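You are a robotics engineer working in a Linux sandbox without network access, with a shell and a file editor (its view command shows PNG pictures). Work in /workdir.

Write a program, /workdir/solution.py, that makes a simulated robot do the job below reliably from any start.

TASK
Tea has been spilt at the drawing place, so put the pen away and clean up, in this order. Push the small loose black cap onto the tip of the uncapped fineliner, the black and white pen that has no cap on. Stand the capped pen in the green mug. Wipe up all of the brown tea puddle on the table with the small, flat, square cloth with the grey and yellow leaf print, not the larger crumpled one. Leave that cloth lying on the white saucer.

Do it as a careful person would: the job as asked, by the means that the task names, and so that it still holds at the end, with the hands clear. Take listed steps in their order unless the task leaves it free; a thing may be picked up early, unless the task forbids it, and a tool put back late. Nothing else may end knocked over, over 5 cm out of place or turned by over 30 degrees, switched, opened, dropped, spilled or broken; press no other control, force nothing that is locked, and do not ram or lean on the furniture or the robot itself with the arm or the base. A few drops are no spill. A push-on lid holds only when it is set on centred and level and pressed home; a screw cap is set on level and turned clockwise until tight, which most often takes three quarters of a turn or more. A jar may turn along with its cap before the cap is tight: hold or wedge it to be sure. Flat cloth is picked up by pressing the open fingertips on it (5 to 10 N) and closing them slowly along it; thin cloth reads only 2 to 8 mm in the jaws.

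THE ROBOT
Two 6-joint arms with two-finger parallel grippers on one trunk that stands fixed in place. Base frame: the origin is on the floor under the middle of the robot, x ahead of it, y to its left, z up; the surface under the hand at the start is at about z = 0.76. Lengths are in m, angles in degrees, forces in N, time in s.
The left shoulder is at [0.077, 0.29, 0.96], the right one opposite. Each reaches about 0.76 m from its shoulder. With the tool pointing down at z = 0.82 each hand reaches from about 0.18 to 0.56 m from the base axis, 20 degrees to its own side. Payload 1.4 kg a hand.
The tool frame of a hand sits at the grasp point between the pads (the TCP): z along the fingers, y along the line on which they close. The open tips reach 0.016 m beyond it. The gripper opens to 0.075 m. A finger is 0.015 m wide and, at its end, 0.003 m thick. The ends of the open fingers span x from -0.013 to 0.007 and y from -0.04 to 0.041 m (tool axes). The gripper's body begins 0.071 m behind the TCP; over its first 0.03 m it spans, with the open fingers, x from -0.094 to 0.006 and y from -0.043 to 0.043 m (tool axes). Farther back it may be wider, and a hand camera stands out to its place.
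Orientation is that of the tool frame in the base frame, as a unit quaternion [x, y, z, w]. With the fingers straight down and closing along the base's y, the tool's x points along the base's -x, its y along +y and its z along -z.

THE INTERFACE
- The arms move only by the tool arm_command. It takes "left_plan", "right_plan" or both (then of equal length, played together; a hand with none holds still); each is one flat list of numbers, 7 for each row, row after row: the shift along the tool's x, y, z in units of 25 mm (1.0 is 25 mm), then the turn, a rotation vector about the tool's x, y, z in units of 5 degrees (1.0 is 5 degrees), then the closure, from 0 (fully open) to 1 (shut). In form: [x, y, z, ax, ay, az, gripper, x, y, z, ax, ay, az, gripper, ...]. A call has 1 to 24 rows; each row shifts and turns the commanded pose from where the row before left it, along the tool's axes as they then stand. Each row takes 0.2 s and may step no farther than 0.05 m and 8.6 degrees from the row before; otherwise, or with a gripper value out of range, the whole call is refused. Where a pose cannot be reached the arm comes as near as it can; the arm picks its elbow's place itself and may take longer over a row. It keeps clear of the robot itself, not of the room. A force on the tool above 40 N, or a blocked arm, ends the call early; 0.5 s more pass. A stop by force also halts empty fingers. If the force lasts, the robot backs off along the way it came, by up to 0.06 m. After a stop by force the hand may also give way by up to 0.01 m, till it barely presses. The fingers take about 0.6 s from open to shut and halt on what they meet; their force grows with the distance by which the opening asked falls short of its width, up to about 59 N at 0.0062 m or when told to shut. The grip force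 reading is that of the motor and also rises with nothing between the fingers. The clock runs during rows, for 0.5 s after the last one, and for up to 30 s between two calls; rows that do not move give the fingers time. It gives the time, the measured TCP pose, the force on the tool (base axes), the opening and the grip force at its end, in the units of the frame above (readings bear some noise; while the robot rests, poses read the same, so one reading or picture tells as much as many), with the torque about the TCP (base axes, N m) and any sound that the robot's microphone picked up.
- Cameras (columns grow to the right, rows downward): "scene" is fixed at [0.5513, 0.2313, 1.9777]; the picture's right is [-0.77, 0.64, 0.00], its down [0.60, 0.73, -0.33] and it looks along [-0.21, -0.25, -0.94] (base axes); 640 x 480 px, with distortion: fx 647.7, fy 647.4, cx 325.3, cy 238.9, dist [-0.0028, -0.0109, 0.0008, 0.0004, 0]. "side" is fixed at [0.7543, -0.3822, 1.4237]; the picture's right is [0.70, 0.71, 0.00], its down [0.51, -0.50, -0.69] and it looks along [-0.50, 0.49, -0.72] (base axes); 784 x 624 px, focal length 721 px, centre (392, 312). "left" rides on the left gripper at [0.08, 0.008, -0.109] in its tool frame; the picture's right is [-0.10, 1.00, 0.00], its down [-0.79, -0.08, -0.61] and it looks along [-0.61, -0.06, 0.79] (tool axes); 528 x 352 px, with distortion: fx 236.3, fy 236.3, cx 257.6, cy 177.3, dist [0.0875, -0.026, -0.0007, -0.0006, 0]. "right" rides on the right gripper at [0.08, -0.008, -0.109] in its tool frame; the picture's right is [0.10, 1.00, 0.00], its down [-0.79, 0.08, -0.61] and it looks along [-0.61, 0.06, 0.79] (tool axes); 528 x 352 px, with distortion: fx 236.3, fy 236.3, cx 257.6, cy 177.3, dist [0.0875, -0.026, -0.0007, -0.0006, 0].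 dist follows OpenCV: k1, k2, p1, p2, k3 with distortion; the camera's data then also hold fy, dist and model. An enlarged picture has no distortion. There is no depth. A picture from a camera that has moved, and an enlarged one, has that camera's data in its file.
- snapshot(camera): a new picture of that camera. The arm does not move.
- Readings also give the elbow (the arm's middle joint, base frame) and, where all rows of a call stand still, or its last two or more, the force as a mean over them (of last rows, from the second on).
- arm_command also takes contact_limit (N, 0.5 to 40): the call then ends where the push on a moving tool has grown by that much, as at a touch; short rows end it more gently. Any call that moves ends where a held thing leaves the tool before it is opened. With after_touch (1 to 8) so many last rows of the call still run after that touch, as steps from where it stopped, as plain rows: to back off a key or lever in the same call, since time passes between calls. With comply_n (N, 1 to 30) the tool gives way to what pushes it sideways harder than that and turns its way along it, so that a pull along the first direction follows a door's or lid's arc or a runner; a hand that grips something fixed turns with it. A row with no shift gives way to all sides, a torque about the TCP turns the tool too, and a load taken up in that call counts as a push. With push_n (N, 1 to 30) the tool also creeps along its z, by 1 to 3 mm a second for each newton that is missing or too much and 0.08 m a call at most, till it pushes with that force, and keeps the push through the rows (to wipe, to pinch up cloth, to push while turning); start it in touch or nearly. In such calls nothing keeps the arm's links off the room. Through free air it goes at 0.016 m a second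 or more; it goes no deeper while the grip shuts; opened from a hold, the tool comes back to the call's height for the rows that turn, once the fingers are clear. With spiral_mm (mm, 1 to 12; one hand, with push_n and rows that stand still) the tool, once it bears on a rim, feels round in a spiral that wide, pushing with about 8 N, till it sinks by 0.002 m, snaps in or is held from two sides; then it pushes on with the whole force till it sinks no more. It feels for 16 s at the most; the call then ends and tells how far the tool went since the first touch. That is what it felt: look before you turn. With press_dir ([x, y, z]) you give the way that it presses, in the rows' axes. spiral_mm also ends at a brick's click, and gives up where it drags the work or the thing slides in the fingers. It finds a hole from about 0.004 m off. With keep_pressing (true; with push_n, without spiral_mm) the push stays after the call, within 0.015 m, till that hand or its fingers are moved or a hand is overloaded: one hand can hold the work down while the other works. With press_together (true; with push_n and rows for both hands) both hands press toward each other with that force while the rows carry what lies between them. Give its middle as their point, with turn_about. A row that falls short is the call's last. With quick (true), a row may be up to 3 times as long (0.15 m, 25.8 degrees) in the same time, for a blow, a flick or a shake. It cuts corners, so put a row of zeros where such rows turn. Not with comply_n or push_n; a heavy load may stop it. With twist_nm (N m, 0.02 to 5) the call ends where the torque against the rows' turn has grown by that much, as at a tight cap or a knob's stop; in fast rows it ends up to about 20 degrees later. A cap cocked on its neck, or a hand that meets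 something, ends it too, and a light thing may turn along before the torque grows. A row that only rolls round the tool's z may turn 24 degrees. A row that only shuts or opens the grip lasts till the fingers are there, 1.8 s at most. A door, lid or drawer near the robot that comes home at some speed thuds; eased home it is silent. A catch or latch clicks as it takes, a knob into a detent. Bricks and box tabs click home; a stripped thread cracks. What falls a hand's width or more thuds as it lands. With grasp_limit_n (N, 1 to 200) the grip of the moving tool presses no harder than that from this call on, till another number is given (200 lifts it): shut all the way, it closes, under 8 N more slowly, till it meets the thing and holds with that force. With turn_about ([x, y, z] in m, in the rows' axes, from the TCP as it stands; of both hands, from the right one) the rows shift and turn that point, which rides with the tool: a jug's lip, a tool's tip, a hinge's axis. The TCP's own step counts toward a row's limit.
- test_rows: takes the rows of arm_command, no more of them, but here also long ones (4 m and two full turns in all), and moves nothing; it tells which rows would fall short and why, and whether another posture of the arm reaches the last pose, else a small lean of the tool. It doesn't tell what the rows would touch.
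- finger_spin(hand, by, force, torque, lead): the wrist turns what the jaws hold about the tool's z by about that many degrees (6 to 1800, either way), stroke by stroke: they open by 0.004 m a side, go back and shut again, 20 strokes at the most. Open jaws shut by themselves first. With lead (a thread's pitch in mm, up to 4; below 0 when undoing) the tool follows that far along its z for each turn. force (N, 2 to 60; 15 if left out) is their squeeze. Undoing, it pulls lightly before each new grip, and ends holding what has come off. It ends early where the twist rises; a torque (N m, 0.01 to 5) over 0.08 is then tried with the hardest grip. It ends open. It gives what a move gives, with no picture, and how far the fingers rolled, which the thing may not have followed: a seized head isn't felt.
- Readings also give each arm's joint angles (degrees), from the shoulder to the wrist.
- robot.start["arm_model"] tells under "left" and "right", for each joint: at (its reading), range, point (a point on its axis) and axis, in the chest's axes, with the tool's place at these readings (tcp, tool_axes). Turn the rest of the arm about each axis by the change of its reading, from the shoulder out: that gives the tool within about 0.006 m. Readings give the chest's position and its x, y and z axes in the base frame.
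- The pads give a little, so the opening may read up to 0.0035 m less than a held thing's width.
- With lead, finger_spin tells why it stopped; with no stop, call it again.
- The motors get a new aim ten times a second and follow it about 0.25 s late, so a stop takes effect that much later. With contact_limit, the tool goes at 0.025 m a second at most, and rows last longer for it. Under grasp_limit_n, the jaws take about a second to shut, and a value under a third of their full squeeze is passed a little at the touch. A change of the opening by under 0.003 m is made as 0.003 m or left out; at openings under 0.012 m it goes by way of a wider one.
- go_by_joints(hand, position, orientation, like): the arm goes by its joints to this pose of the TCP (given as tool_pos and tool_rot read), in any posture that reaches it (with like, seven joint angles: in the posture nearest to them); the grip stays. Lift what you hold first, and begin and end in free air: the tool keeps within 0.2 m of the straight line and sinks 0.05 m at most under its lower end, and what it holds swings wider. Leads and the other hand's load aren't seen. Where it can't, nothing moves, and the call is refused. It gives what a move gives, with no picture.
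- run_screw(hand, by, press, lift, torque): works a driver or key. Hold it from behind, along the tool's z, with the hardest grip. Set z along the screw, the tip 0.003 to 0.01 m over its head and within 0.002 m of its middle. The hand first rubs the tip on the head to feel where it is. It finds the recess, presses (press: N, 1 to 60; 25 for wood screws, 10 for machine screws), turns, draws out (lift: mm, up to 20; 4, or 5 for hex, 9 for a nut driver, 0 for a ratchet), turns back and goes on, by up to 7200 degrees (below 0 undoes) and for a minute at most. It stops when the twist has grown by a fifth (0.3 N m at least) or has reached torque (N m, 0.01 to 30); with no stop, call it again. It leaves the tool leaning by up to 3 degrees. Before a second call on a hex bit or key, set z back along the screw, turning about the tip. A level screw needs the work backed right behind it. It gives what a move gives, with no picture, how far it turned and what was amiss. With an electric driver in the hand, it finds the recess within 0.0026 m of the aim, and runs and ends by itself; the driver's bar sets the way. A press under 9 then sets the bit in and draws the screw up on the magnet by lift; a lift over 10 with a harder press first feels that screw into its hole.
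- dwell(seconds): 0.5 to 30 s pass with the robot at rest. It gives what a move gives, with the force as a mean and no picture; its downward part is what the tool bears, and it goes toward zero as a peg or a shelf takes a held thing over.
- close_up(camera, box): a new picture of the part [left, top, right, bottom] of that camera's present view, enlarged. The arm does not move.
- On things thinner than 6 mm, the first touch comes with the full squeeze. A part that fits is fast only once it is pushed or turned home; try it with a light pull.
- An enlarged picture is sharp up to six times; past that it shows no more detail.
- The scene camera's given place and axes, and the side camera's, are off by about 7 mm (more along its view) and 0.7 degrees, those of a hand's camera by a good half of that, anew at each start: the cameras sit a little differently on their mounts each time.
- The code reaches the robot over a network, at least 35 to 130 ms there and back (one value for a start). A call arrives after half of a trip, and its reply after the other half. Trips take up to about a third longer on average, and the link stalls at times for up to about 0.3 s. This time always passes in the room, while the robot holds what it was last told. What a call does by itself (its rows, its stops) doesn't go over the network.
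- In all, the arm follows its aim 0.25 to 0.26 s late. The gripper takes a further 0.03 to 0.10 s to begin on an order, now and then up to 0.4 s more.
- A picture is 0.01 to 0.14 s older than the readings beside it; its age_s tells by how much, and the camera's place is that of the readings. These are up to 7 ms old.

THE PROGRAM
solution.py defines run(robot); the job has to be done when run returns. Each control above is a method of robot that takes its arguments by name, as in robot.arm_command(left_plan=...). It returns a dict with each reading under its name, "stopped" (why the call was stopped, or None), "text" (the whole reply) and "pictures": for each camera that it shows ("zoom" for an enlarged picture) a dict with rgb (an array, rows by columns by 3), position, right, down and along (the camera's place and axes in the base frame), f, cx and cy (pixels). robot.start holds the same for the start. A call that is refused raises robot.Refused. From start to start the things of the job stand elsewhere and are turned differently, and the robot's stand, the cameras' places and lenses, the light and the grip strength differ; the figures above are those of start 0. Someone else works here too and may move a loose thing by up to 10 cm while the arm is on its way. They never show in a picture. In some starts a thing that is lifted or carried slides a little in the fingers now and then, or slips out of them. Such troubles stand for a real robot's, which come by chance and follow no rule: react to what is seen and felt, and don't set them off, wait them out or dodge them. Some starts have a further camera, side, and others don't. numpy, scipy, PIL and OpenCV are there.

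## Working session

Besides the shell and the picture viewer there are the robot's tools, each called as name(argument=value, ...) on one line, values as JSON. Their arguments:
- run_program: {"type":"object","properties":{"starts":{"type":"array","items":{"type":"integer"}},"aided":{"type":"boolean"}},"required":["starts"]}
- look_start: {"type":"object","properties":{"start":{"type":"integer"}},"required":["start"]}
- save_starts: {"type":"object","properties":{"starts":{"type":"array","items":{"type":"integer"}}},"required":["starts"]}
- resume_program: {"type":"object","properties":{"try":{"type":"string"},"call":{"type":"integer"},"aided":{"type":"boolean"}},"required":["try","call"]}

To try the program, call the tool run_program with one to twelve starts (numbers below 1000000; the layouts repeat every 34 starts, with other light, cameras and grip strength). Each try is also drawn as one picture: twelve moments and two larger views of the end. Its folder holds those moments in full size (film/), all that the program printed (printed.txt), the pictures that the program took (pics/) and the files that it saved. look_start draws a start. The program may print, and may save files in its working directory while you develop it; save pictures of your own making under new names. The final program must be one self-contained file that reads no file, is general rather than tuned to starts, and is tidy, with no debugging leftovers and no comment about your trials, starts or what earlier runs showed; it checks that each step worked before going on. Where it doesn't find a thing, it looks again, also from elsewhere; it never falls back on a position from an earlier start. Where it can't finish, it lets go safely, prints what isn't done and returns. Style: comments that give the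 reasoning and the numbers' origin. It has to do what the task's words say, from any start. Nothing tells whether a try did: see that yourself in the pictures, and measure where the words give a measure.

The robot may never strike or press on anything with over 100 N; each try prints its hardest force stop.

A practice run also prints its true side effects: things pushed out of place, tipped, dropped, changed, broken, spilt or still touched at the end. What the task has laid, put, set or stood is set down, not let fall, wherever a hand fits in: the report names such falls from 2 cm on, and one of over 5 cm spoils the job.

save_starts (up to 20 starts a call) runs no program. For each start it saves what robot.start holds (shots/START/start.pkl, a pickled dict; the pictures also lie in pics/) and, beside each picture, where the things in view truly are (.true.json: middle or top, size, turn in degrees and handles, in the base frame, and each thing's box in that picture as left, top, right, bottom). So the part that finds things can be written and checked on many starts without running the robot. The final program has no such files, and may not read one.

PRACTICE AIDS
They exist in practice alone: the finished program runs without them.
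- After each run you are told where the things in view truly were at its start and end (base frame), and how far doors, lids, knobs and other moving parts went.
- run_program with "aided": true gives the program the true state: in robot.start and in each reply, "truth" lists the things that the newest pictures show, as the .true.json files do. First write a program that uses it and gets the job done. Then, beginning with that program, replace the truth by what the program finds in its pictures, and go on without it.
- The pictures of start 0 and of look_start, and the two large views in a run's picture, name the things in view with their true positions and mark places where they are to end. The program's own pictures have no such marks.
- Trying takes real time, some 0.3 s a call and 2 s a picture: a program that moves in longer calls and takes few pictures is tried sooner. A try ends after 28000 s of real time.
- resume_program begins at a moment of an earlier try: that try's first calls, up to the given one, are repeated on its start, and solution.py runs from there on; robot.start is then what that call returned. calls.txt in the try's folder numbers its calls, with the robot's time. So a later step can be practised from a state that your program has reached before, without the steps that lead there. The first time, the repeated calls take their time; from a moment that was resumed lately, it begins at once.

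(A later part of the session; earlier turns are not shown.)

```bash
cd /workdir && cat src/d_find.py
```

```text
# ---------------------------------------------------------------------------------- finding things

def stripe(heading, half_length, half_width, step):
    """A square stencil that is 1 on a stripe along `heading` through its middle."""
    x, y = np.mgrid[-54:55, -54:55] * step
    along = np.abs(x * np.cos(heading) + y * np.sin(heading))
    across = np.abs(y * np.cos(heading) - x * np.sin(heading))
    return ramp(np.minimum(half_length - along, half_width - across), -step / 2, step / 2)


def cover(feature, stencil):
    """The mean of a feature under the stencil, for each place of the stencil."""
    return cv2.filter2D(feature, -1, stencil / stencil.sum(), borderType=cv2.BORDER_CONSTANT)


def best_place(score):
    place = np.unravel_index(np.argmax(score), score.shape)
    return float(score[place]), place


def find_long_rod(view, area, outline, length):
    """A pen lying on the table: a dull stripe with wood on both sides.  Its label may face down."""
    plan = Plan(view, area, ROD_RADIUS, 0.0015)
    dull = plan.dullness()
    wood = (1 - dull) * plan.seen
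    best = (0.0, None, None)
    for heading in np.radians(np.arange(0, 180, 4)):
        def part(half_length, half_width):
            return stripe(heading, half_length, half_width, plan.step)
        flanks = part(length / 2 + 0.01, 0.013) - part(length / 2 + 0.003, 0.007)
        score, place = best_place(cover(dull, part(length / 2 - 0.006, 0.003)) * cover(wood, flanks) ** 2)
        if score > best[0]:
            best = (score, place, heading)
    score, place, heading = best
    DEBUG['pen'] = score
    if score < 0.4:
        return None
    rod = Rod(on_table(plan.xy(*place), ROD_RADIUS) + level(heading) * length / 2, level(heading), length)
    fits = [outline.fit_on_table(way, [view], 0.002) for way in (rod, rod.reversed())]
    DEBUG['ways'] = [round(float(f[1]), 2) for f in fits]
    rod, contrast = max(fits, key=lambda fit: fit[1])
    return rod if contrast > SEEN else None


def find_pen(view, area=WORK_AREA):
    return find_long_rod(view, area, WHOLE_PEN, PEN_LENGTH)


def find_capped_pen(view, area=WORK_AREA):
    return find_long_rod(view, area, CAPPED_PEN, CAPPED_LENGTH)


def find_cap(view, area=WORK_AREA):
    """The cap, standing or lying: a dark spot of its outline, with nothing but wood round it."""
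    plan = Plan(view, area, ROD_RADIUS)
    lighter = plan.light - plan.wood_level(plan.light)
    odd = (plan.dullness() > 0.5) | (plan.redness < 0.6 * plan.wood_level(plan.redness)) | (np.abs(lighter) > 0.7)
    odd[[0, 1, -2, -1]] = odd[:, [0, 1, -2, -1]] = True
    other = morph(odd | ~plan.seen, cv2.MORPH_OPEN, 3)      # without the joints between the boards
    edges = cv2.morphologyEx(np.log(plan.rgb[..., 0] + 8), cv2.MORPH_GRADIENT, np.ones((3, 3)))
    best = (0.12, None)                 # its side mirrors the wood, so it may score as little as 0.25
    for spot in blobs(morph(odd & plan.seen, cv2.MORPH_OPEN, 5), 35):
        rows, columns = np.nonzero(spot)
        if len(rows) > 750 or np.percentile(lighter[spot], 20) > 0.2:
            continue
        place = on_table(plan.xy(rows.mean(), columns.mean()), ROD_RADIUS)
        crowd = other[morph(spot, cv2.MORPH_DILATE, 37) & ~morph(spot, cv2.MORPH_DILATE, 13)].sum()
        doubt = 0.4 * crowd / (crowd + 40) + 0.3 * np.linalg.norm(place - MIDDLE)
        if doubt > 0.45 or np.percentile(edges[morph(spot, cv2.MORPH_GRADIENT, 3)], 75) < 0.2:      # a knot is soft
            continue
        spreads, directions = np.linalg.eigh(np.cov(rows, columns))
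        long_enough = np.sqrt(12 * spreads[1]) * plan.step > 0.7 * CAP_LENGTH
        for height, axis in [(CAP_LENGTH / 2, -UP), (ROD_RADIUS, np.append(directions[:, 1], 0.0))][:1 + long_enough]:
            ray = place - view.position
            middle = view.position + ray * (TABLE_Z + height - view.position[2]) / ray[2]
            cap, contrast = WHOLE_CAP.fit_on_table(Rod(middle + axis * CAP_LENGTH / 2, axis, CAP_LENGTH),
                                                   [view], 0.001)
            DEBUG.setdefault('caps', []).append((round(float(contrast - doubt), 2), cap.middle.round(3), cap, DEBUG['fit']))
            if contrast - doubt > best[0]:
                best = (contrast - doubt, cap)
    return best[1]


def ring(inner, outer, step):
    reach = int(outer / step) + 2
    radius = np.hypot(*np.mgrid[-reach:reach + 1, -reach:reach + 1]) * step
    return ramp(np.minimum(radius - inner, outer - radius), -step / 2, step / 2)


def greenness(plan):
    """1 on the mug's glaze; leaves and stalks are yellower."""
    return ramp(-plan.redness, 0.15, 0.4) * ramp(plan.yellowness, 0.1, 0.3) * plan.seen


Mug = collections.namedtuple("Mug", "foot handle")      # the middle of its foot, and its handle's direction


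def handle_of(view, foot):
    """Toward the green that shows beside the mug's body; if none does, the handle is behind that."""
    plan = Plan(view, area_round(foot, 0.1), MUG_HEIGHT / 2)
    rays = plan.points - view.position
    heights = np.linspace(-MUG_HEIGHT / 2, MUG_HEIGHT / 2, 9)[:, None, None, None]
    passing = np.linalg.norm((plan.points + rays / rays[..., 2:] * heights - foot)[..., :2], axis=-1).min(axis=0)
    beside = (greenness(plan) > 0.5) & (passing > MUG_RADIUS + 0.004) & (passing < 2.1 * MUG_RADIUS)
    toward = plan.points[beside].mean(axis=0) - foot if beside.sum() > 30 else foot - view.position
    return level(heading_of(toward))


def find_mug(view, area=WORK_AREA):
    """At the rim's height the mug's pale inside shows as a disc, with green beside it."""
    plan = Plan(view, area, MUG_HEIGHT)
    green = greenness(plan)
    pale = ramp(np.abs(plan.redness), 0.3, 0.18) * ramp(plan.warmth, 0.6, 0.4) * plan.seen
    pale *= ramp(plan.light - plan.wood_level(plan.light), -0.5, -0.2)
    near_green = ramp(cover(green, ring(MUG_RADIUS - 0.002, MUG_RADIUS + 0.03, plan.step)), 0.005, 0.04)
    edge = (cover(pale, ring(MUG_RADIUS - 0.008, MUG_RADIUS - 0.003, plan.step))
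            - cover(pale, ring(MUG_RADIUS, MUG_RADIUS + 0.005, plan.step)))
    score, place = best_place(edge * near_green * cover(pale, ring(-1, MUG_RADIUS - 0.004, plan.step)))
    DEBUG['mug'] = score
    foot = on_table(plan.xy(*place))
    return Mug(foot, handle_of(view, foot)) if score > 0.3 else None


def pen_in_mug(view, foot):
    """Whether the pale ring of the mug's rim is broken by something black that leans on it."""
    radii = np.arange(MUG_RADIUS - 0.008, MUG_RADIUS, 0.0005)[:, None, None]
    colours, seen = view.sample(circle(foot + MUG_HEIGHT * UP, radii, 240))
    rim = colours.mean(axis=2).max(axis=0)[seen.all(axis=0)]
    DEBUG['in mug'] = round(float(np.sort(rim)[3] / np.median(rim)), 2)
    return len(rim) > 120 and np.sum(rim < 0.55 * np.median(rim)) > 3


def find_saucer(view, area=WORK_AREA):
    """The middle of the saucer's foot: a white disc whose edge is round nearly all the way."""
    plan = Plan(view, area, SAUCER_HEIGHT, 0.0015)
    white = plan.whiteness()
    edge = (cover(white, ring(SAUCER_RADIUS - 0.006, SAUCER_RADIUS - 0.001, plan.step))
            - cover(white, ring(SAUCER_RADIUS + 0.001, SAUCER_RADIUS + 0.006, plan.step)))
    score, place = best_place(edge * cover(white, ring(-1, SAUCER_RADIUS - 0.004, plan.step)))
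    DEBUG['saucer'] = score
    return on_table(plan.xy(*place)) if score > 0.55 else None


def find_cloth(view, area=WORK_AREA):
    """The table's points under the leaf print: a patch full of grey strokes, with some yellow."""
    plan = Plan(view, area, CLOTH_HEIGHT)
    green = morph(morph(greenness(plan) > 0.5, cv2.MORPH_OPEN, 5), cv2.MORPH_DILATE, 7)
    odd = (plan.redness < 0.5 * plan.wood_level(plan.redness, 0.05)) & plan.seen & ~green
    core = morph(morph(odd, cv2.MORPH_CLOSE, 3), cv2.MORPH_ERODE, 3)
    light = blur(plan.light, 0.6)
    grey = ramp(plan.warmth / plan.wood_level(plan.warmth, 0.05), 0.5, 0.3)
    strokes = ramp(cv2.morphologyEx(light, cv2.MORPH_CLOSE, np.ones((7, 7))) - light, 0.04, 0.2) * grey * core
    busy = blur(strokes, 5)
    yellow = (plan.yellowness - 1.5 * plan.redness > 0.12) & (plan.light > plan.wood_level(plan.light) + 0.2)
    white_around = cover(plan.whiteness(), ring(0.068, 0.085, plan.step))       # as round a picture on paper
    best = (330, None)                  # the print scores 800 even when crumpled
    for patch in blobs(morph(morph(busy > 0.16, cv2.MORPH_CLOSE, 15), cv2.MORPH_OPEN, 17), 700):
        whole = morph(patch, cv2.MORPH_DILATE, 11) & morph(odd, cv2.MORPH_OPEN, 13)
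        beside_mug = green[morph(patch, cv2.MORPH_DILATE, 31)].mean()
        score = strokes[patch].sum() * ramp(yellow[patch].mean(), -0.02, 0.03)
        score *= ramp(beside_mug, 0.15, 0.0) * ramp(np.median(white_around[patch]), 0.45, 0.25)
        DEBUG.setdefault('cloths', []).append((plan.points[patch].mean(0), round(float(score)), int(whole.sum()), round(float(yellow[patch].mean()), 2), round(float(np.median(white_around[patch])), 2)))
        if whole.sum() * plan.step ** 2 < 2.5 * CLOTH_SIDE ** 2 and score > best[0]:
            best = (score, plan.points[whole])
    return best[1]


def wetness(plan):
    """About 1 where tea lies, 0 on dry wood, and NaN on other things; and where that is no glint.

    The wood shows through tea darker, and more olive than in a shadow; or a lamp glints on it.
    """
    def excess(channel):
        return channel - plan.wood_level(channel, 0.06)
    matt = plan.wood & (excess(plan.light) < 0.3) & (excess(plan.redness) > -0.4 * plan.redness)
    white = plan.whiteness() > 0.4
    for patch in blobs(morph(white, cv2.MORPH_CLOSE, 5), 300):      # too large or too coloured for a glint?
        if patch.sum() > 4500 or np.median(plan.warmth[patch]) > 0.35 * np.median(plan.warmth[matt]):
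            white &= ~patch
    tea = np.clip(excess(plan.yellowness - 1.8 * plan.redness - 0.25 * plan.light) / 0.2, -1, 1)
    glint = np.where(morph(white, cv2.MORPH_DILATE, 9) & plan.seen, 1, np.nan)
    return np.where(matt, tea, glint).astype(np.float32), matt


def steepest_edge(image, place):
    """The smooth closed line round a pixel across which the image falls most: that fall, and its inside."""
    angles, radii = np.radians(np.arange(0, 360, 3)), np.arange(12, 64)
    pixels = np.array(place)[:, None, None] + np.array([np.cos(angles), np.sin(angles)])[..., None] * radii
    rays = map_coordinates(image, pixels, order=1)
    falls = rays[:, :-4] - rays[:, 4:]
    bends = 0.02 * np.subtract.outer(radii[2:-2], radii[2:-2]) ** 2
    total, came_from = 0.0 * falls[0], []
    for fall in np.vstack([falls, falls]):      # go round twice and keep the middle, whose ends meet
        came_from.append(np.argmax(total - bends, axis=1))
        total = np.max(total - bends, axis=1) + fall
    edge = [np.argmax(total)]
    for choice in came_from[:0:-1]:
        edge.insert(0, choice[edge[0]])
    turns = np.arange(len(angles)) + len(angles) // 2
    turns, edge = turns % len(angles), np.array(edge)[turns]
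    outline = np.round(pixels[::-1, turns, edge + 2].T).astype(np.int32)
    return np.median(falls[turns, edge]), cv2.fillPoly(np.zeros(image.shape, np.uint8), [outline], 1) > 0


def find_puddle(view, area=WORK_AREA):
    """The table's points under the puddle: wet and evenly dark within a disc, and dry wood round that."""
    plan = Plan(view, area)
    tea, matt = wetness(plan)
    known, tea = np.isfinite(tea).astype(np.float32), np.nan_to_num(tea)
    inner, whole, outer = (ring(*radii, plan.step) for radii in ((-1, 0.028), (-1, 0.036), (0.048, 0.062)))
    share, light, square = (cover((matt & (tea > 0.5)) * plan.light ** k, whole) + 1e-6 for k in range(3))
    likely = ramp(square / share - (light / share) ** 2, 0.16 ** 2, 0.11 ** 2) * ramp(share, 0.02, 0.1)
    likely *= ramp(cover(known, whole), 0.85, 0.97) * ramp(cover(matt * known, outer), 0.5, 0.8)
    scores = (cover(tea, inner) - cover(tea, outer)) * likely
    DEBUG['puddles'] = (scores.copy(), plan); DEBUG['cands'] = []
    best = (0.3, None)
    for _ in range(3):          # a shadow may look as wet, but its edge is soft
        score, place = best_place(scores)
        sharpness, inside = steepest_edge(blur(tea, 0.8), place)
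        DEBUG['cands'].append((plan.xy(*place), score, sharpness))
        if score * sharpness > best[0]:
            best = (score * sharpness, plan.points[inside])
        scores[morph(inside, cv2.MORPH_DILATE, 31)] = 0
    return best[1]


def tea_left(before, after, puddle):
    """Where tea lies after wiping: in the puddle where little has changed, and round it in new drops."""
    plans = [Plan(view, area_round(puddle.mean(axis=0), 0.11)) for view in (before, after)]
    was_wet = np.zeros(plans[0].seen.shape, bool)
    was_wet[tuple(np.round(plans[0].index(puddle)).astype(int).T)] = True
    drying = wetness(plans[0])[0] - wetness(plans[1])[0]
    known = np.isfinite(drying)
    drying = blur_within(np.nan_to_num(drying), known, 1.0)
    drying -= np.median(drying[known & ~morph(was_wet, cv2.MORPH_DILATE, 15)])
    full = max(np.percentile(drying[was_wet], 75), 0.5)
    DEBUG['tea'] = (drying * known / 5, was_wet, plans)
    wet = morph(was_wet, cv2.MORPH_ERODE, 5) & (drying < 0.35 * full)
    wet |= morph(was_wet, cv2.MORPH_DILATE, 101) & (drying < -0.3 * full)
    return plans[0].points[morph(wet & known, cv2.MORPH_OPEN, 3)]


FINDERS = {"pen": find_pen, "cap": find_cap, "capped pen": find_capped_pen, "mug": find_mug,
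           "saucer": find_saucer, "cloth": find_cloth, "puddle": find_puddle}
```

```bash
cd /workdir && cat src/a_base.py src/f_arms.py
```

```text
"""Cap the fineliner, stand it in the mug, wipe up the tea and leave the cloth on the saucer.

The arms' readings are off by centimetres and degrees, far more than a 10 mm cap allows.  So the
scene camera first draws a map of the table top.  A hand's camera finds its own true pose by
matching the wood grain to that map, and all fine work is measured in pictures.
Lengths are in metres, forces in newtons, and angles in radians unless they are named degrees.
"""
import collections
import copy
import itertools

import cv2
import numpy as np
from scipy.interpolate import interp1d
from scipy.ndimage import map_coordinates
from scipy.optimize import least_squares
from scipy.spatial import cKDTree
from scipy.spatial.transform import Rotation

TABLE_Z = 0.76                          # given with the task
WORK_AREA = (0.16, 0.72, -0.52, 0.42)   # x and y limits: what the two hands can reach of the table
MAP_AREA = (0.16, 0.80, -0.56, 0.46)    # the hand cameras see farther than the hands reach
MIDDLE = np.array([0.40, 0.0, TABLE_Z])  # both hands work well here
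UP = np.array([0.0, 0.0, 1.0])
FULL_OPENING = 0.075
RANDOM = np.random.default_rng(0)       # for searches; a repeated one tries other draws
EMPTY = 0.0015                          # even thin cloth holds the jaws 2 mm apart

# Sizes of the things, measured in enlarged pictures.
ROD_RADIUS = 0.005                      # of the pen's barrel and of its cap
PEN_LENGTH = 0.120
PEN_SHOULDER = 0.023                    # where the barrel begins and the cap's mouth comes to rest
PEN_PROFILE = ((0.008, 0.0147, 0.0235, 0.0245), (0.0008, 0.0036, 0.0036, 0.0049))   # places and radii
CAP_LENGTH = 0.038
CAPPED_LENGTH = PEN_LENGTH + CAP_LENGTH - PEN_SHOULDER
MUG_RADIUS, MUG_HEIGHT, MUG_FLOOR = 0.039, 0.095, 0.007
SAUCER_RADIUS, SAUCER_HEIGHT = 0.060, 0.017
CLOTH_SIDE, CLOTH_HEIGHT = 0.098, 0.005

# A finger's outline as its own camera sees it, round the tip: tool x, y from the pad outward, tool z.
FINGER_OUTLINE = np.array([(-28, 0.6, -13), (-20, 0.6, 0), (-4, 0.6, 16), (6, 0.6, 16), (6, 3.1, 16),
                           (6, 6, 0), (6, 8.4, -12)]) / 1000


class Trouble(Exception):
    """A step could not be done."""


# ---------------------------------------------------------------------------------- geometry

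def unit(v):
    v = np.asarray(v, float)
    return v / np.linalg.norm(v, axis=-1, keepdims=True)


def turn(rotvec):
    """Rotation matrix (or matrices) of a rotation vector."""
    return Rotation.from_rotvec(np.reshape(rotvec, (-1, 3))).as_matrix().reshape(np.shape(rotvec) + (3,))


def rotvec_of(matrix):
    return Rotation.from_matrix(matrix.reshape(-1, 3, 3)).as_rotvec().reshape(matrix.shape[:-1])


def level(heading):
    """Horizontal unit vector."""
    return np.stack([np.cos(heading), np.sin(heading), 0.0 * heading], axis=-1)


def rising(heading, rise):
    """Unit vector (or vectors) that points so far above the horizontal."""
    return level(heading) * np.cos(rise)[..., None] + UP * np.sin(rise)[..., None]


def circle(centre, radius, count=24):
    return centre + radius * level(np.arange(count) * 2 * np.pi / count)


def heading_of(v):
    return np.arctan2(v[1], v[0])


def on_table(xy, height=0.0):
    return np.array([xy[0], xy[1], TABLE_Z + height])


def angle_between(a, b):
    return np.arctan2(np.linalg.norm(np.cross(a, b)), np.dot(a, b))


def swing(a, b):
    """The shortest rotation that takes direction a to direction b."""
    axis = np.cross(a, b)
    size = np.linalg.norm(axis)
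    return np.eye(3) if size < 1e-9 else turn(axis / size * angle_between(a, b))


def basis(first, second):
    """Right-handed axes (as columns): along `first`, then as near to `second` as can be."""
    first = unit(first)
    second = unit(second - first * np.sum(first * second, axis=-1, keepdims=True))
    return np.stack([first, second, np.cross(first, second)], axis=-1)


def pose_of(rotation, position):
    """A pose as a 4 x 4 matrix (or a stack of them)."""
    pose = np.zeros(np.broadcast_shapes(np.shape(rotation)[:-2], np.shape(position)[:-1]) + (4, 4))
    pose[..., :3, :3], pose[..., :3, 3], pose[..., 3, 3] = rotation, position, 1.0
    return pose


def placed(rotation, tool_point, target):
    """The pose with these axes that puts a point of the tool's frame on the target."""
    return pose_of(rotation, target - rotation @ np.asarray(tool_point, float))


def apply(pose, points):
    """Points of a pose's frame in the base frame: one pose and any points, or any poses and one point."""
    return (pose[..., :3, :3] @ np.asarray(points, float)[..., None])[..., 0] + pose[..., :3, 3]


def twist(start, end):
    """Shift and rotation vector, in base axes, from one pose to another."""
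    rotation = end[..., :3, :3] @ np.swapaxes(start[..., :3, :3], -1, -2)
    return np.concatenate([end[..., :3, 3] - start[..., :3, 3], rotvec_of(rotation)], axis=-1)


def twisted(pose, change):
    return pose_of(turn(change[..., 3:]) @ pose[..., :3, :3], pose[..., :3, 3] + change[..., :3])


def shifted(pose, shift):
    return pose_of(pose[..., :3, :3], pose[..., :3, 3] + shift)


def between(start, end, parts, tool_point=(0.0, 0.0, 0.0)):
    """Poses at these parts of the way, with a point of the tool's frame going straight."""
    parts = np.asarray(parts)[:, None]
    first, last = apply(start, tool_point), apply(end, tool_point)
    return placed(turn(parts * twist(start, end)[3:]) @ start[:3, :3], tool_point, first + parts * (last - first))


def pointing_down(heading, lean_degrees=0.0):
    """Tool axes with the fingers down and leaning forward, the camera behind them."""
    ahead = level(heading)
    side = np.cross(UP, ahead)
    upright = np.stack([-ahead, side, np.cross(side, ahead)], axis=-1)
    return turn(-side * np.radians(lean_degrees)[..., None]) @ upright


# ---------------------------------------------------------------------------------- pictures

def blur(image, sigma):
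    return cv2.GaussianBlur(image, (0, 0), sigma)


def blur_within(image, mask, sigma):
    """Local mean over the pixels of `mask` alone."""
    weight = mask.astype(np.float32)
    if image.ndim == 3:
        return blur(image * weight[..., None], sigma) / (blur(weight, sigma)[..., None] + 1e-6)
    return blur(image * weight, sigma) / (blur(weight, sigma) + 1e-6)


def morph(mask, operation, size):
    disc = cv2.getStructuringElement(cv2.MORPH_ELLIPSE, (size, size))
    return cv2.morphologyEx(mask.astype(np.uint8), operation, disc) > 0


def ramp(values, zero, one):
    return np.clip((values - zero) / (one - zero), 0, 1).astype(np.float32)


def blobs(mask, least):
    """The connected parts of a mask that have at least so many pixels, largest first."""
    count, labels, stats, _ = cv2.connectedComponentsWithStats(mask.astype(np.uint8))
    order = sorted(range(1, count), key=lambda k: -stats[k, cv2.CC_STAT_AREA])
    return [labels == k for k in order if stats[k, cv2.CC_STAT_AREA] >= least]


def brownness(rgb):
    red, _, blue = np.moveaxis(rgb.astype(np.float32), -1, 0)
    return np.maximum(red - blue, 0) / np.sqrt(red + 20)


class View:
    """A picture with its camera.  The pose can be corrected after the picture was taken."""

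    def __init__(self, picture):
        self.rgb = np.asarray(picture["rgb"])
        self.position = np.array(picture["position"], float)
        axes = np.column_stack([picture["right"], picture["down"], picture["along"]])
        self.axes = Rotation.from_matrix(axes).as_matrix()
        self.focal = np.array([picture["f"], picture.get("fy", picture["f"])], float)
        self.centre = np.array([picture["cx"], picture["cy"]], float) - 0.5   # as array indices
        self.dist = np.array(picture.get("dist", np.zeros(5)), float)
        self.hidden = None              # pixels that show the camera's own gripper

    @property
    def size(self):
        return np.array(self.rgb.shape[1::-1])

    @property
    def pose(self):
        return pose_of(self.axes, self.position)

    @pose.setter
    def pose(self, pose):
        self.axes, self.position = pose[:3, :3], pose[:3, 3]

    def project(self, points):
        local = (np.asarray(points) - self.position) @ self.axes
        flat = local[..., :2] / np.maximum(local[..., 2:], 1e-3)
        if self.dist.any():
            k1, k2, p1, p2, _ = self.dist
            x, y = flat[..., 0], flat[..., 1]
            r2 = np.minimum(x * x + y * y, 2.5)     # the polynomial folds back beyond the corners
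            gain = 1 + k1 * r2 + k2 * r2 * r2
            flat = np.stack([x * gain + 2 * p1 * x * y + p2 * (r2 + 2 * x * x),
                             y * gain + p1 * (r2 + 2 * y * y) + 2 * p2 * x * y], axis=-1)
        return flat * self.focal + self.centre

    def sample(self, points):
        """Colours at a 2-d grid of points in space, and which of them the camera sees."""
        pixels = np.clip(self.project(points), -10, 10000).astype(np.float32)
        seen = np.all((pixels >= 0) & (pixels <= self.size - 1), axis=-1)
        seen &= (points - self.position) @ self.axes[:, 2] > 0.02
        if self.hidden is not None:
            seen &= cv2.remap(self.hidden.astype(np.uint8), pixels, None, cv2.INTER_NEAREST) == 0
        colours = cv2.remap(self.rgb.astype(np.float32), pixels, None, cv2.INTER_LINEAR,
                            borderMode=cv2.BORDER_REPLICATE)
        return colours, seen

    def pixel_size(self, point):
        return np.linalg.norm(point - self.position) / self.focal[0]


class Plan:
    """A view redrawn from straight above on a level plane; rows run along x, columns along y."""

    def __init__(self, view, area=WORK_AREA, height=0.0, step=0.001):
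        self.view, self.step, self.origin = view, step, np.array([area[0], area[2]])
        x, y = np.meshgrid(np.arange(area[0], area[1], step), np.arange(area[2], area[3], step),
                           indexing="ij")
        self.points = np.dstack([x, y, np.full(x.shape, TABLE_Z + height)])
        self.rgb, self.seen = view.sample(self.points)
        offset = self.points - view.position
        stretch = np.sum(offset ** 2, axis=2) / np.abs(offset[..., 2]) / view.focal[0]
        self.seen &= stretch < 0.006    # a pixel that covers more than 6 mm shows nothing of use
        red, green, blue = np.log(self.rgb + 8).transpose(2, 0, 1)
        self.light = np.log(self.rgb.mean(axis=2) + 8)
        self.warmth, self.redness, self.yellowness = red - blue, red - green, green - blue
        brown = (self.warmth > 0.14) & (self.redness > 0.05) & (self.rgb.mean(axis=2) < 215)
        self.wood = morph(morph(brown, cv2.MORPH_CLOSE, 5), cv2.MORPH_ERODE, 5) & self.seen
        if self.wood.any():             # in warm light white things pass for brown, but far less so
            pale = self.redness < 0.4 * np.percentile(self.redness[self.wood], 70)
            self.wood &= ~morph(morph(pale, cv2.MORPH_OPEN, 3), cv2.MORPH_DILATE, 5)

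    def xy(self, row, column):
        return self.origin + np.array([row, column], float) * self.step

    def index(self, points):
        return (np.asarray(points)[..., :2] - self.origin) / self.step

    def wood_level(self, channel, spread=0.02):
        """What the channel reads on the bare wood round each pixel."""
        if not self.wood.any():
            return np.full(channel.shape, channel.mean(), np.float32)
        small = [cv2.resize(a, None, fx=0.25, fy=0.25, interpolation=cv2.INTER_AREA)
                 for a in (channel * self.wood, self.wood.astype(np.float32))]
        total, weight = (blur(a, spread / self.step / 4) for a in small)
        local = (total + 0.01 * np.median(channel[self.wood])) / (weight + 0.01)
        return cv2.resize(local.astype(np.float32), channel.shape[::-1])

    def dullness(self):
        """1 on black, grey and white things; shadows and knots keep more of the wood's brown."""
        brown = brownness(self.rgb)
        return ramp(brown / np.maximum(self.wood_level(brown), 1), 0.65, 0.35) * self.seen

    def whiteness(self):
        lighter = ramp(self.light - self.wood_level(self.light), 0.1, 0.5)
        greyer = ramp(self.warmth / np.maximum(self.wood_level(self.warmth), 0.1), 0.8, 0.5)
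        return lighter * greyer * self.seen

    def grain(self):
        """The wood's pattern at 1 to 6 mm, of even contrast whatever the light and the glare."""
        matt = np.log(np.maximum(self.rgb[..., 0] - 0.65 * self.rgb[..., 2], 0) + 10)     # the sheen is white
        detail = blur_within(matt, self.wood, 1.2) - blur_within(matt, self.wood, 6)
        contrast = np.sqrt(blur_within(detail * detail, self.wood, 6) + 0.012 ** 2)
        return (detail / contrast * self.wood).astype(np.float32)


def area_round(point, reach):
    return (point[0] - reach, point[0] + reach, point[1] - reach, point[1] + reach)


# ---------------------------------------------------------------------------------- arms

class Arm:
    """Kinematics of one arm in the frame of its readings; all methods take stacks of postures."""

    JOINTS = [0, 1, 3, 4, 5, 6]         # the third of the seven readings is no joint on this arm
    STIFFNESS = np.array([80, 80, 80, 10, 10, 10])      # N m per radian, from pushes on the table

    def __init__(self, model, chest):
        self.home = np.radians(model["at"])[self.JOINTS]
        self.low, self.high = np.radians(model["range"])[self.JOINTS].T
        self.points = apply(chest, np.array(model["point"])[self.JOINTS])
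        self.axes = unit(np.array(model["axis"])[self.JOINTS] @ chest[:3, :3].T)
        tool_axes = Rotation.from_matrix(np.transpose(model["tool_axes"])).as_matrix()
        self.tool = chest @ pose_of(tool_axes, model["tcp"])

    def chain(self, joints):
        """The tool's pose, and a point and the direction of each joint's axis."""
        moved, points, axes = pose_of(np.eye(3), 0.0), [], []
        for k, (point, axis) in enumerate(zip(self.points, self.axes)):
            rotation = turn(np.multiply.outer(joints[..., k] - self.home[k], axis))
            moved = moved @ pose_of(rotation, point - rotation @ point)
            points.append(moved[..., :3, :3] @ point + moved[..., :3, 3])
            axes.append(moved[..., :3, :3] @ axis)
        return moved @ self.tool, np.stack(points, axis=-2), np.stack(axes, axis=-2)

    def pose(self, joints):
        return self.chain(joints)[0]

    def pose_and_jacobian(self, joints):
        pose, points, axes = self.chain(joints)
        columns = np.concatenate([np.cross(axes, pose[..., None, :3, 3] - points), axes], axis=-1)
        return pose, np.swapaxes(columns, -1, -2)

    def solve(self, target, guess):
        """Joints for the target, and how far they miss it (a radian counts as 0.2 m)."""
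        scale = np.array([1, 1, 1, 0.2, 0.2, 0.2])
        joints = np.broadcast_to(guess, target.shape[:-2] + (6,))
        for _ in range(30):
            pose, jacobian = self.pose_and_jacobian(joints)
            error, jacobian = twist(pose, target) * scale, jacobian * scale[:, None]
            if np.abs(error).max() < 1e-5:
                break
            across = np.swapaxes(jacobian, -1, -2)
            step = (across @ np.linalg.solve(jacobian @ across + 1e-5 * np.eye(6), error[..., None]))[..., 0]
            step *= np.minimum(1, 0.5 / (np.abs(step).max(axis=-1, keepdims=True) + 1e-9))
            joints = np.clip(joints + step, self.low, self.high)
        return joints, np.linalg.norm(error, axis=-1)

    def leeway(self, joints):
        """A mark: 1 with the joints 20 degrees off their ends, and 3 cm short of full stretch."""
        shoulder, elbow, wrist = np.moveaxis(self.chain(joints)[1][..., 1:4, :], -2, 0)
        upper, lower, span = np.linalg.norm([elbow - shoulder, wrist - elbow, wrist - shoulder], axis=-1)
        margin = np.minimum(joints - self.low, self.high - joints).min(axis=-1)
        return np.minimum(margin / np.radians(20), (upper + lower - span) / 0.03)

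    def give(self, joints, tool_point, force):
        """How far past a posture the soft joints must be sent to exert a force at that point."""
        pose, jacobian = self.pose_and_jacobian(joints)
        torque = np.cross(pose[..., :3, :3] @ tool_point, force)
        wrench = np.concatenate([np.broadcast_to(force, torque.shape), torque], axis=-1)
        return np.sum(jacobian * wrench[..., None], axis=-2) / self.STIFFNESS


class Misreading:
    """What lies between an arm's reading and its true pose on the map, learnt from sightings.

    A Gaussian process: the map's own offset and the joints' zero errors stay the same, while the
    joints' sag changes smoothly with the posture, and their play differs from one stop to the next.
    """

    MAP = np.array([0.012, 0.012, 0.004, 0.01, 0.01, 0.012]) ** 2
    ZEROS = np.radians([0.7, 1.5, 1.5, 1.5, 1.0, 1.0]) ** 2
    SAG = np.radians([0.2, 0.6, 0.6, 0.6, 0.4, 0.4]) ** 2
    SAG_SCALE = np.radians([150, 35, 35, 45, 45, 120])
    PLAY = np.array([0.0007] * 3 + [0.003] * 3) ** 2

    def __init__(self, arm):
        self.arm, self.postures, self.errors, self.weights = arm, np.zeros((0, 6)), [], np.zeros(0)

    def covariance(self, first, second):
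        def levers(postures):
            pose, jacobian = self.arm.pose_and_jacobian(postures)
            of_map = np.tile(np.eye(6), (len(postures), 1, 1))
            of_map[:, :3, 3:] = np.cross(pose[:, None, :3, 3] - MIDDLE, np.eye(3))
            return np.concatenate([jacobian, of_map], axis=2)
        apart = np.sum(((first[:, None] - second) / self.SAG_SCALE) ** 2, axis=2, keepdims=True)
        variances = np.concatenate([self.ZEROS + self.SAG * np.exp(-apart / 2),
                                    self.MAP + 0 * apart], axis=2)
        blocks = np.einsum("aik,abk,bjk->aibj", levers(first), variances, levers(second))
        return blocks.reshape(6 * len(first), 6 * len(second))

    def learn(self, joints, true_pose):
        self.postures = np.vstack([self.postures, joints])
        self.errors.append(twist(self.arm.pose(joints), true_pose))
        play = np.tile(self.PLAY, (len(self.errors), 1))
        play[-1] /= 9                   # the newest sighting shows how the play lies now
        covariance = self.covariance(self.postures, self.postures) + np.diag(play.ravel())
        self.weights = np.linalg.solve(covariance, np.ravel(self.errors))

    def at(self, joints):
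        return self.covariance(joints[None], self.postures) @ self.weights if self.errors else np.zeros(6)


class Hand:
    """One arm with its gripper and camera.  Poses given to it and by it are true ones, on the map."""

    # Friction holds each joint this far behind its command (measured from small steps).
    DEAD_BAND = np.radians([0.17, 0.62, 0.37, 0.25, 0.22, 0.25])

    def __init__(self, rig, name):
        start = rig.robot.start
        self.rig, self.name = rig, name
        self.arm = Arm(start["arm_model"][name],
                       pose_of(np.transpose(start["chest axes"]), start["chest position"]))
        self.shoulder = self.arm.points[0]
        self.misreading = Misreading(self.arm)
        self.read(start)
        self.command = self.joints.copy()           # the posture that the rows have asked for
        self.closure = 0.0
        self.holds, self.load = None, None          # the name of what it holds, and that in tool axes
        # The camera in the tool's frame: as it is given, and as it truly sits.
        self.given_mount = np.linalg.inv(self.arm.pose(self.joints)) @ View(start["pictures"][name]).pose
        self.mount = self.given_mount.copy()

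    def read(self, reply):
        def value(key):
            return np.array(reply[self.name + "_" + key], float)
        # The tool's place is read more finely than the joints' angles are, so solve for these.
        reading = pose_of(Rotation.from_quat(value("tool_rot")).as_matrix(), value("tool_pos"))
        self.joints = self.arm.solve(reading, np.radians(value("joint angles"))[Arm.JOINTS])[0]
        self.opening = float(value("opening"))

    @property
    def pose(self):
        return twisted(self.arm.pose(self.joints), self.misreading.at(self.joints))

    @property
    def rod(self):
        """What the hand holds, on the map."""
        return self.load.moved(self.pose)

    def feel(self, rod):
        """Take it that what the hand holds lies there on the map."""
        self.load = rod.moved(np.linalg.inv(self.pose))

    def supposing(self, load):
        """A copy to plan with, which has that load."""
        hand = copy.copy(self)
        hand.load = load
        return hand

    def bearing(self, point):
        return heading_of(point - self.shoulder)

    def joints_for(self, targets):
        """The posture for a pose, or the postures for a stack of poses that lie near each other."""
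        joints = self.arm.home
        for _ in range(3):
            error = self.misreading.at(joints.reshape(-1, 6).mean(axis=0))
            joints, miss = self.arm.solve(twisted(targets, -error), joints)
        if miss.max() > 0.005:
            raise Trouble(f"the {self.name} hand cannot reach that far")
        return joints

    def paced(self, postures, step):
        """The way through the postures in rows of at most `step`, short at first and last: less swaying."""
        way = np.vstack([self.joints, postures])
        poses = self.arm.pose(way)
        change = twist(poses[:-1], poses[1:])
        rows = np.cumsum(np.maximum(np.linalg.norm(change[:, :3], axis=1) / step,
                                    np.linalg.norm(change[:, 3:], axis=1) / min(4 * step, 0.12)) + 1e-6)
        count = np.arange(1 + np.ceil(rows[-1]))
        parts = np.cumsum(np.minimum(np.minimum(count + 0.6, count[::-1] + 0.3), 1))
        return interp1d(np.append(0, rows / rows[-1]), way, axis=0)(parts / parts[-1])

    def led(self, postures):
        """Commands that lead each joint by its friction, so that it follows the postures closely."""
        lead = np.clip(self.command - self.joints, -self.DEAD_BAND, self.DEAD_BAND)
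        commands = []
        for before, posture in zip(np.vstack([self.joints, postures]), postures):
            going = np.clip((posture - before) / np.radians(0.15), -1, 1)
            lead = lead + np.abs(going) * (np.sign(going) * self.DEAD_BAND - lead)
            commands.append(posture + lead)
        return np.array(commands)

    def rows(self, commands, closures):
        poses = self.arm.pose(np.vstack([self.command, commands]))
        steps = np.linalg.inv(poses[:-1]) @ poses[1:]
        return np.column_stack([steps[:, :3, 3] / 0.025, np.degrees(rotvec_of(steps[:, :3, :3])) / 5,
                                closures]).ravel().tolist()

    def follow(self, postures, step=0.035):
        self.rig.play({self: self.led(self.paced(postures, step))})

    def go(self, target, step=0.035, within=None):
        """Move straight to the target; then, if asked, correct the pose to `within` that."""
        goal, start = self.joints_for(target), self.arm.pose(self.joints)
        parts = np.linspace(0, 1, 9)[1:]
        by_joints = self.joints + parts[:, None] * (goal - self.joints)
        straight, miss = self.arm.solve(between(start, self.arm.pose(goal), parts), by_joints)
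        self.follow(straight if miss.max() < 0.002 else by_joints, step)
        if within:
            self.settle(goal, within)

    def withdraw(self, shift, step=0.015):
        """Move off by this shift; at the end of the arm's reach, toward the shoulder as well."""
        inward = np.multiply.outer(np.linspace(0, -0.08, 17), level(self.bearing(self.pose[:3, 3])))
        start = self.arm.pose(self.joints)
        ways, miss = self.arm.solve(shifted(start, (shift + inward)[:, None] * np.linspace(0, 1, 7)[1:, None]), self.joints)
        self.follow(ways[np.argmin(np.maximum(miss.max(axis=1), 0.001))], step)

    def settle(self, goal, within):
        """Small steps toward the posture.  Each lands about a millimetre off, so try a few."""
        owed = 0.0
        for _ in range(6):
            change = twist(self.arm.pose(self.joints), self.arm.pose(goal))
            if np.linalg.norm(change * [1, 1, 1, 0.05, 0.05, 0.05]) < within:
                break
            error = np.clip(goal - self.joints, -0.03, 0.03)
            lead = self.DEAD_BAND * np.clip(error / np.radians([0.3, 0.15, 0.3, 0.4, 0.4, 0.4]), -1, 1)
            self.rig.play({self: np.linspace(self.command, goal + lead + owed, 3)[1:]})
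            owed = owed + 0.4 * error

    def fingers(self, opening, rows=1, **options):
        """Open or shut the fingers, by even steps over so many rows."""
        self.rig.play({self: np.tile(self.command, (rows, 1))}, 1 - opening / FULL_OPENING, **options)

    def release(self, opening, rows=3):
        self.holds = self.load = None
        self.fingers(opening, rows)


class Rig:
    """Both hands, and the one way by which they are moved."""

    def __init__(self, robot):
        self.robot = robot
        self.left, self.right = self.hands = Hand(self, "left"), Hand(self, "right")
        self.heard = ""

    def other(self, hand):
        return self.right if hand.name == "left" else self.left

    def play(self, paths, closure=None, **options):
        """Send commanded postures, equally many for each hand.  Trouble if that is cut short."""
        paths = self.fine_enough(paths)
        count = len(next(iter(paths.values())))
        closures = {hand: np.linspace(hand.closure, hand.closure if closure is None else closure, count + 1)[1:]
                    for hand in paths}
        for first in range(0, count, 24):
            part = slice(first, first + 24)
            reply = self.robot.arm_command(**options, **{
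                hand.name + "_plan": hand.rows(path[part], closures[hand][part]) for hand, path in paths.items()})
            self.heard += str(reply.get("heard") or "")
            for hand in self.hands:
                hand.read(reply)
            for hand, path in paths.items():        # after a stop the robot has set its own aim
                hand.command = hand.joints.copy() if reply["stopped"] else path[part][-1]
                hand.closure = closures[hand][part][-1]
            for hand in self.hands:
                if hand.holds and hand.opening < EMPTY:
                    name, hand.holds, hand.load = hand.holds, None, None
                    raise Trouble(f"the {name} slipped out of the {hand.name} hand")
            if reply["stopped"]:
                raise Trouble(f"a move was stopped: {reply['stopped']}")

    @staticmethod
    def fine_enough(paths):
        """Split rows that would step farther than the 0.05 m and 8.6 degrees allowed."""
        starts = {hand: np.vstack([hand.command, path]) for hand, path in paths.items()}
        parts = 1
        for hand, postures in starts.items():
            poses = hand.arm.pose(postures)
            change = twist(poses[:-1], poses[1:])
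            sizes = np.maximum(np.linalg.norm(change[:, :3], axis=1) / 0.046,
                               np.linalg.norm(change[:, 3:], axis=1) / np.radians(8.2))
            parts = np.maximum(parts, np.ceil(sizes).astype(int))
        return {hand: np.vstack([np.linspace(a, b, n + 1)[1:] for a, b, n in zip(p, p[1:], parts)])
                for hand, p in starts.items()}
```

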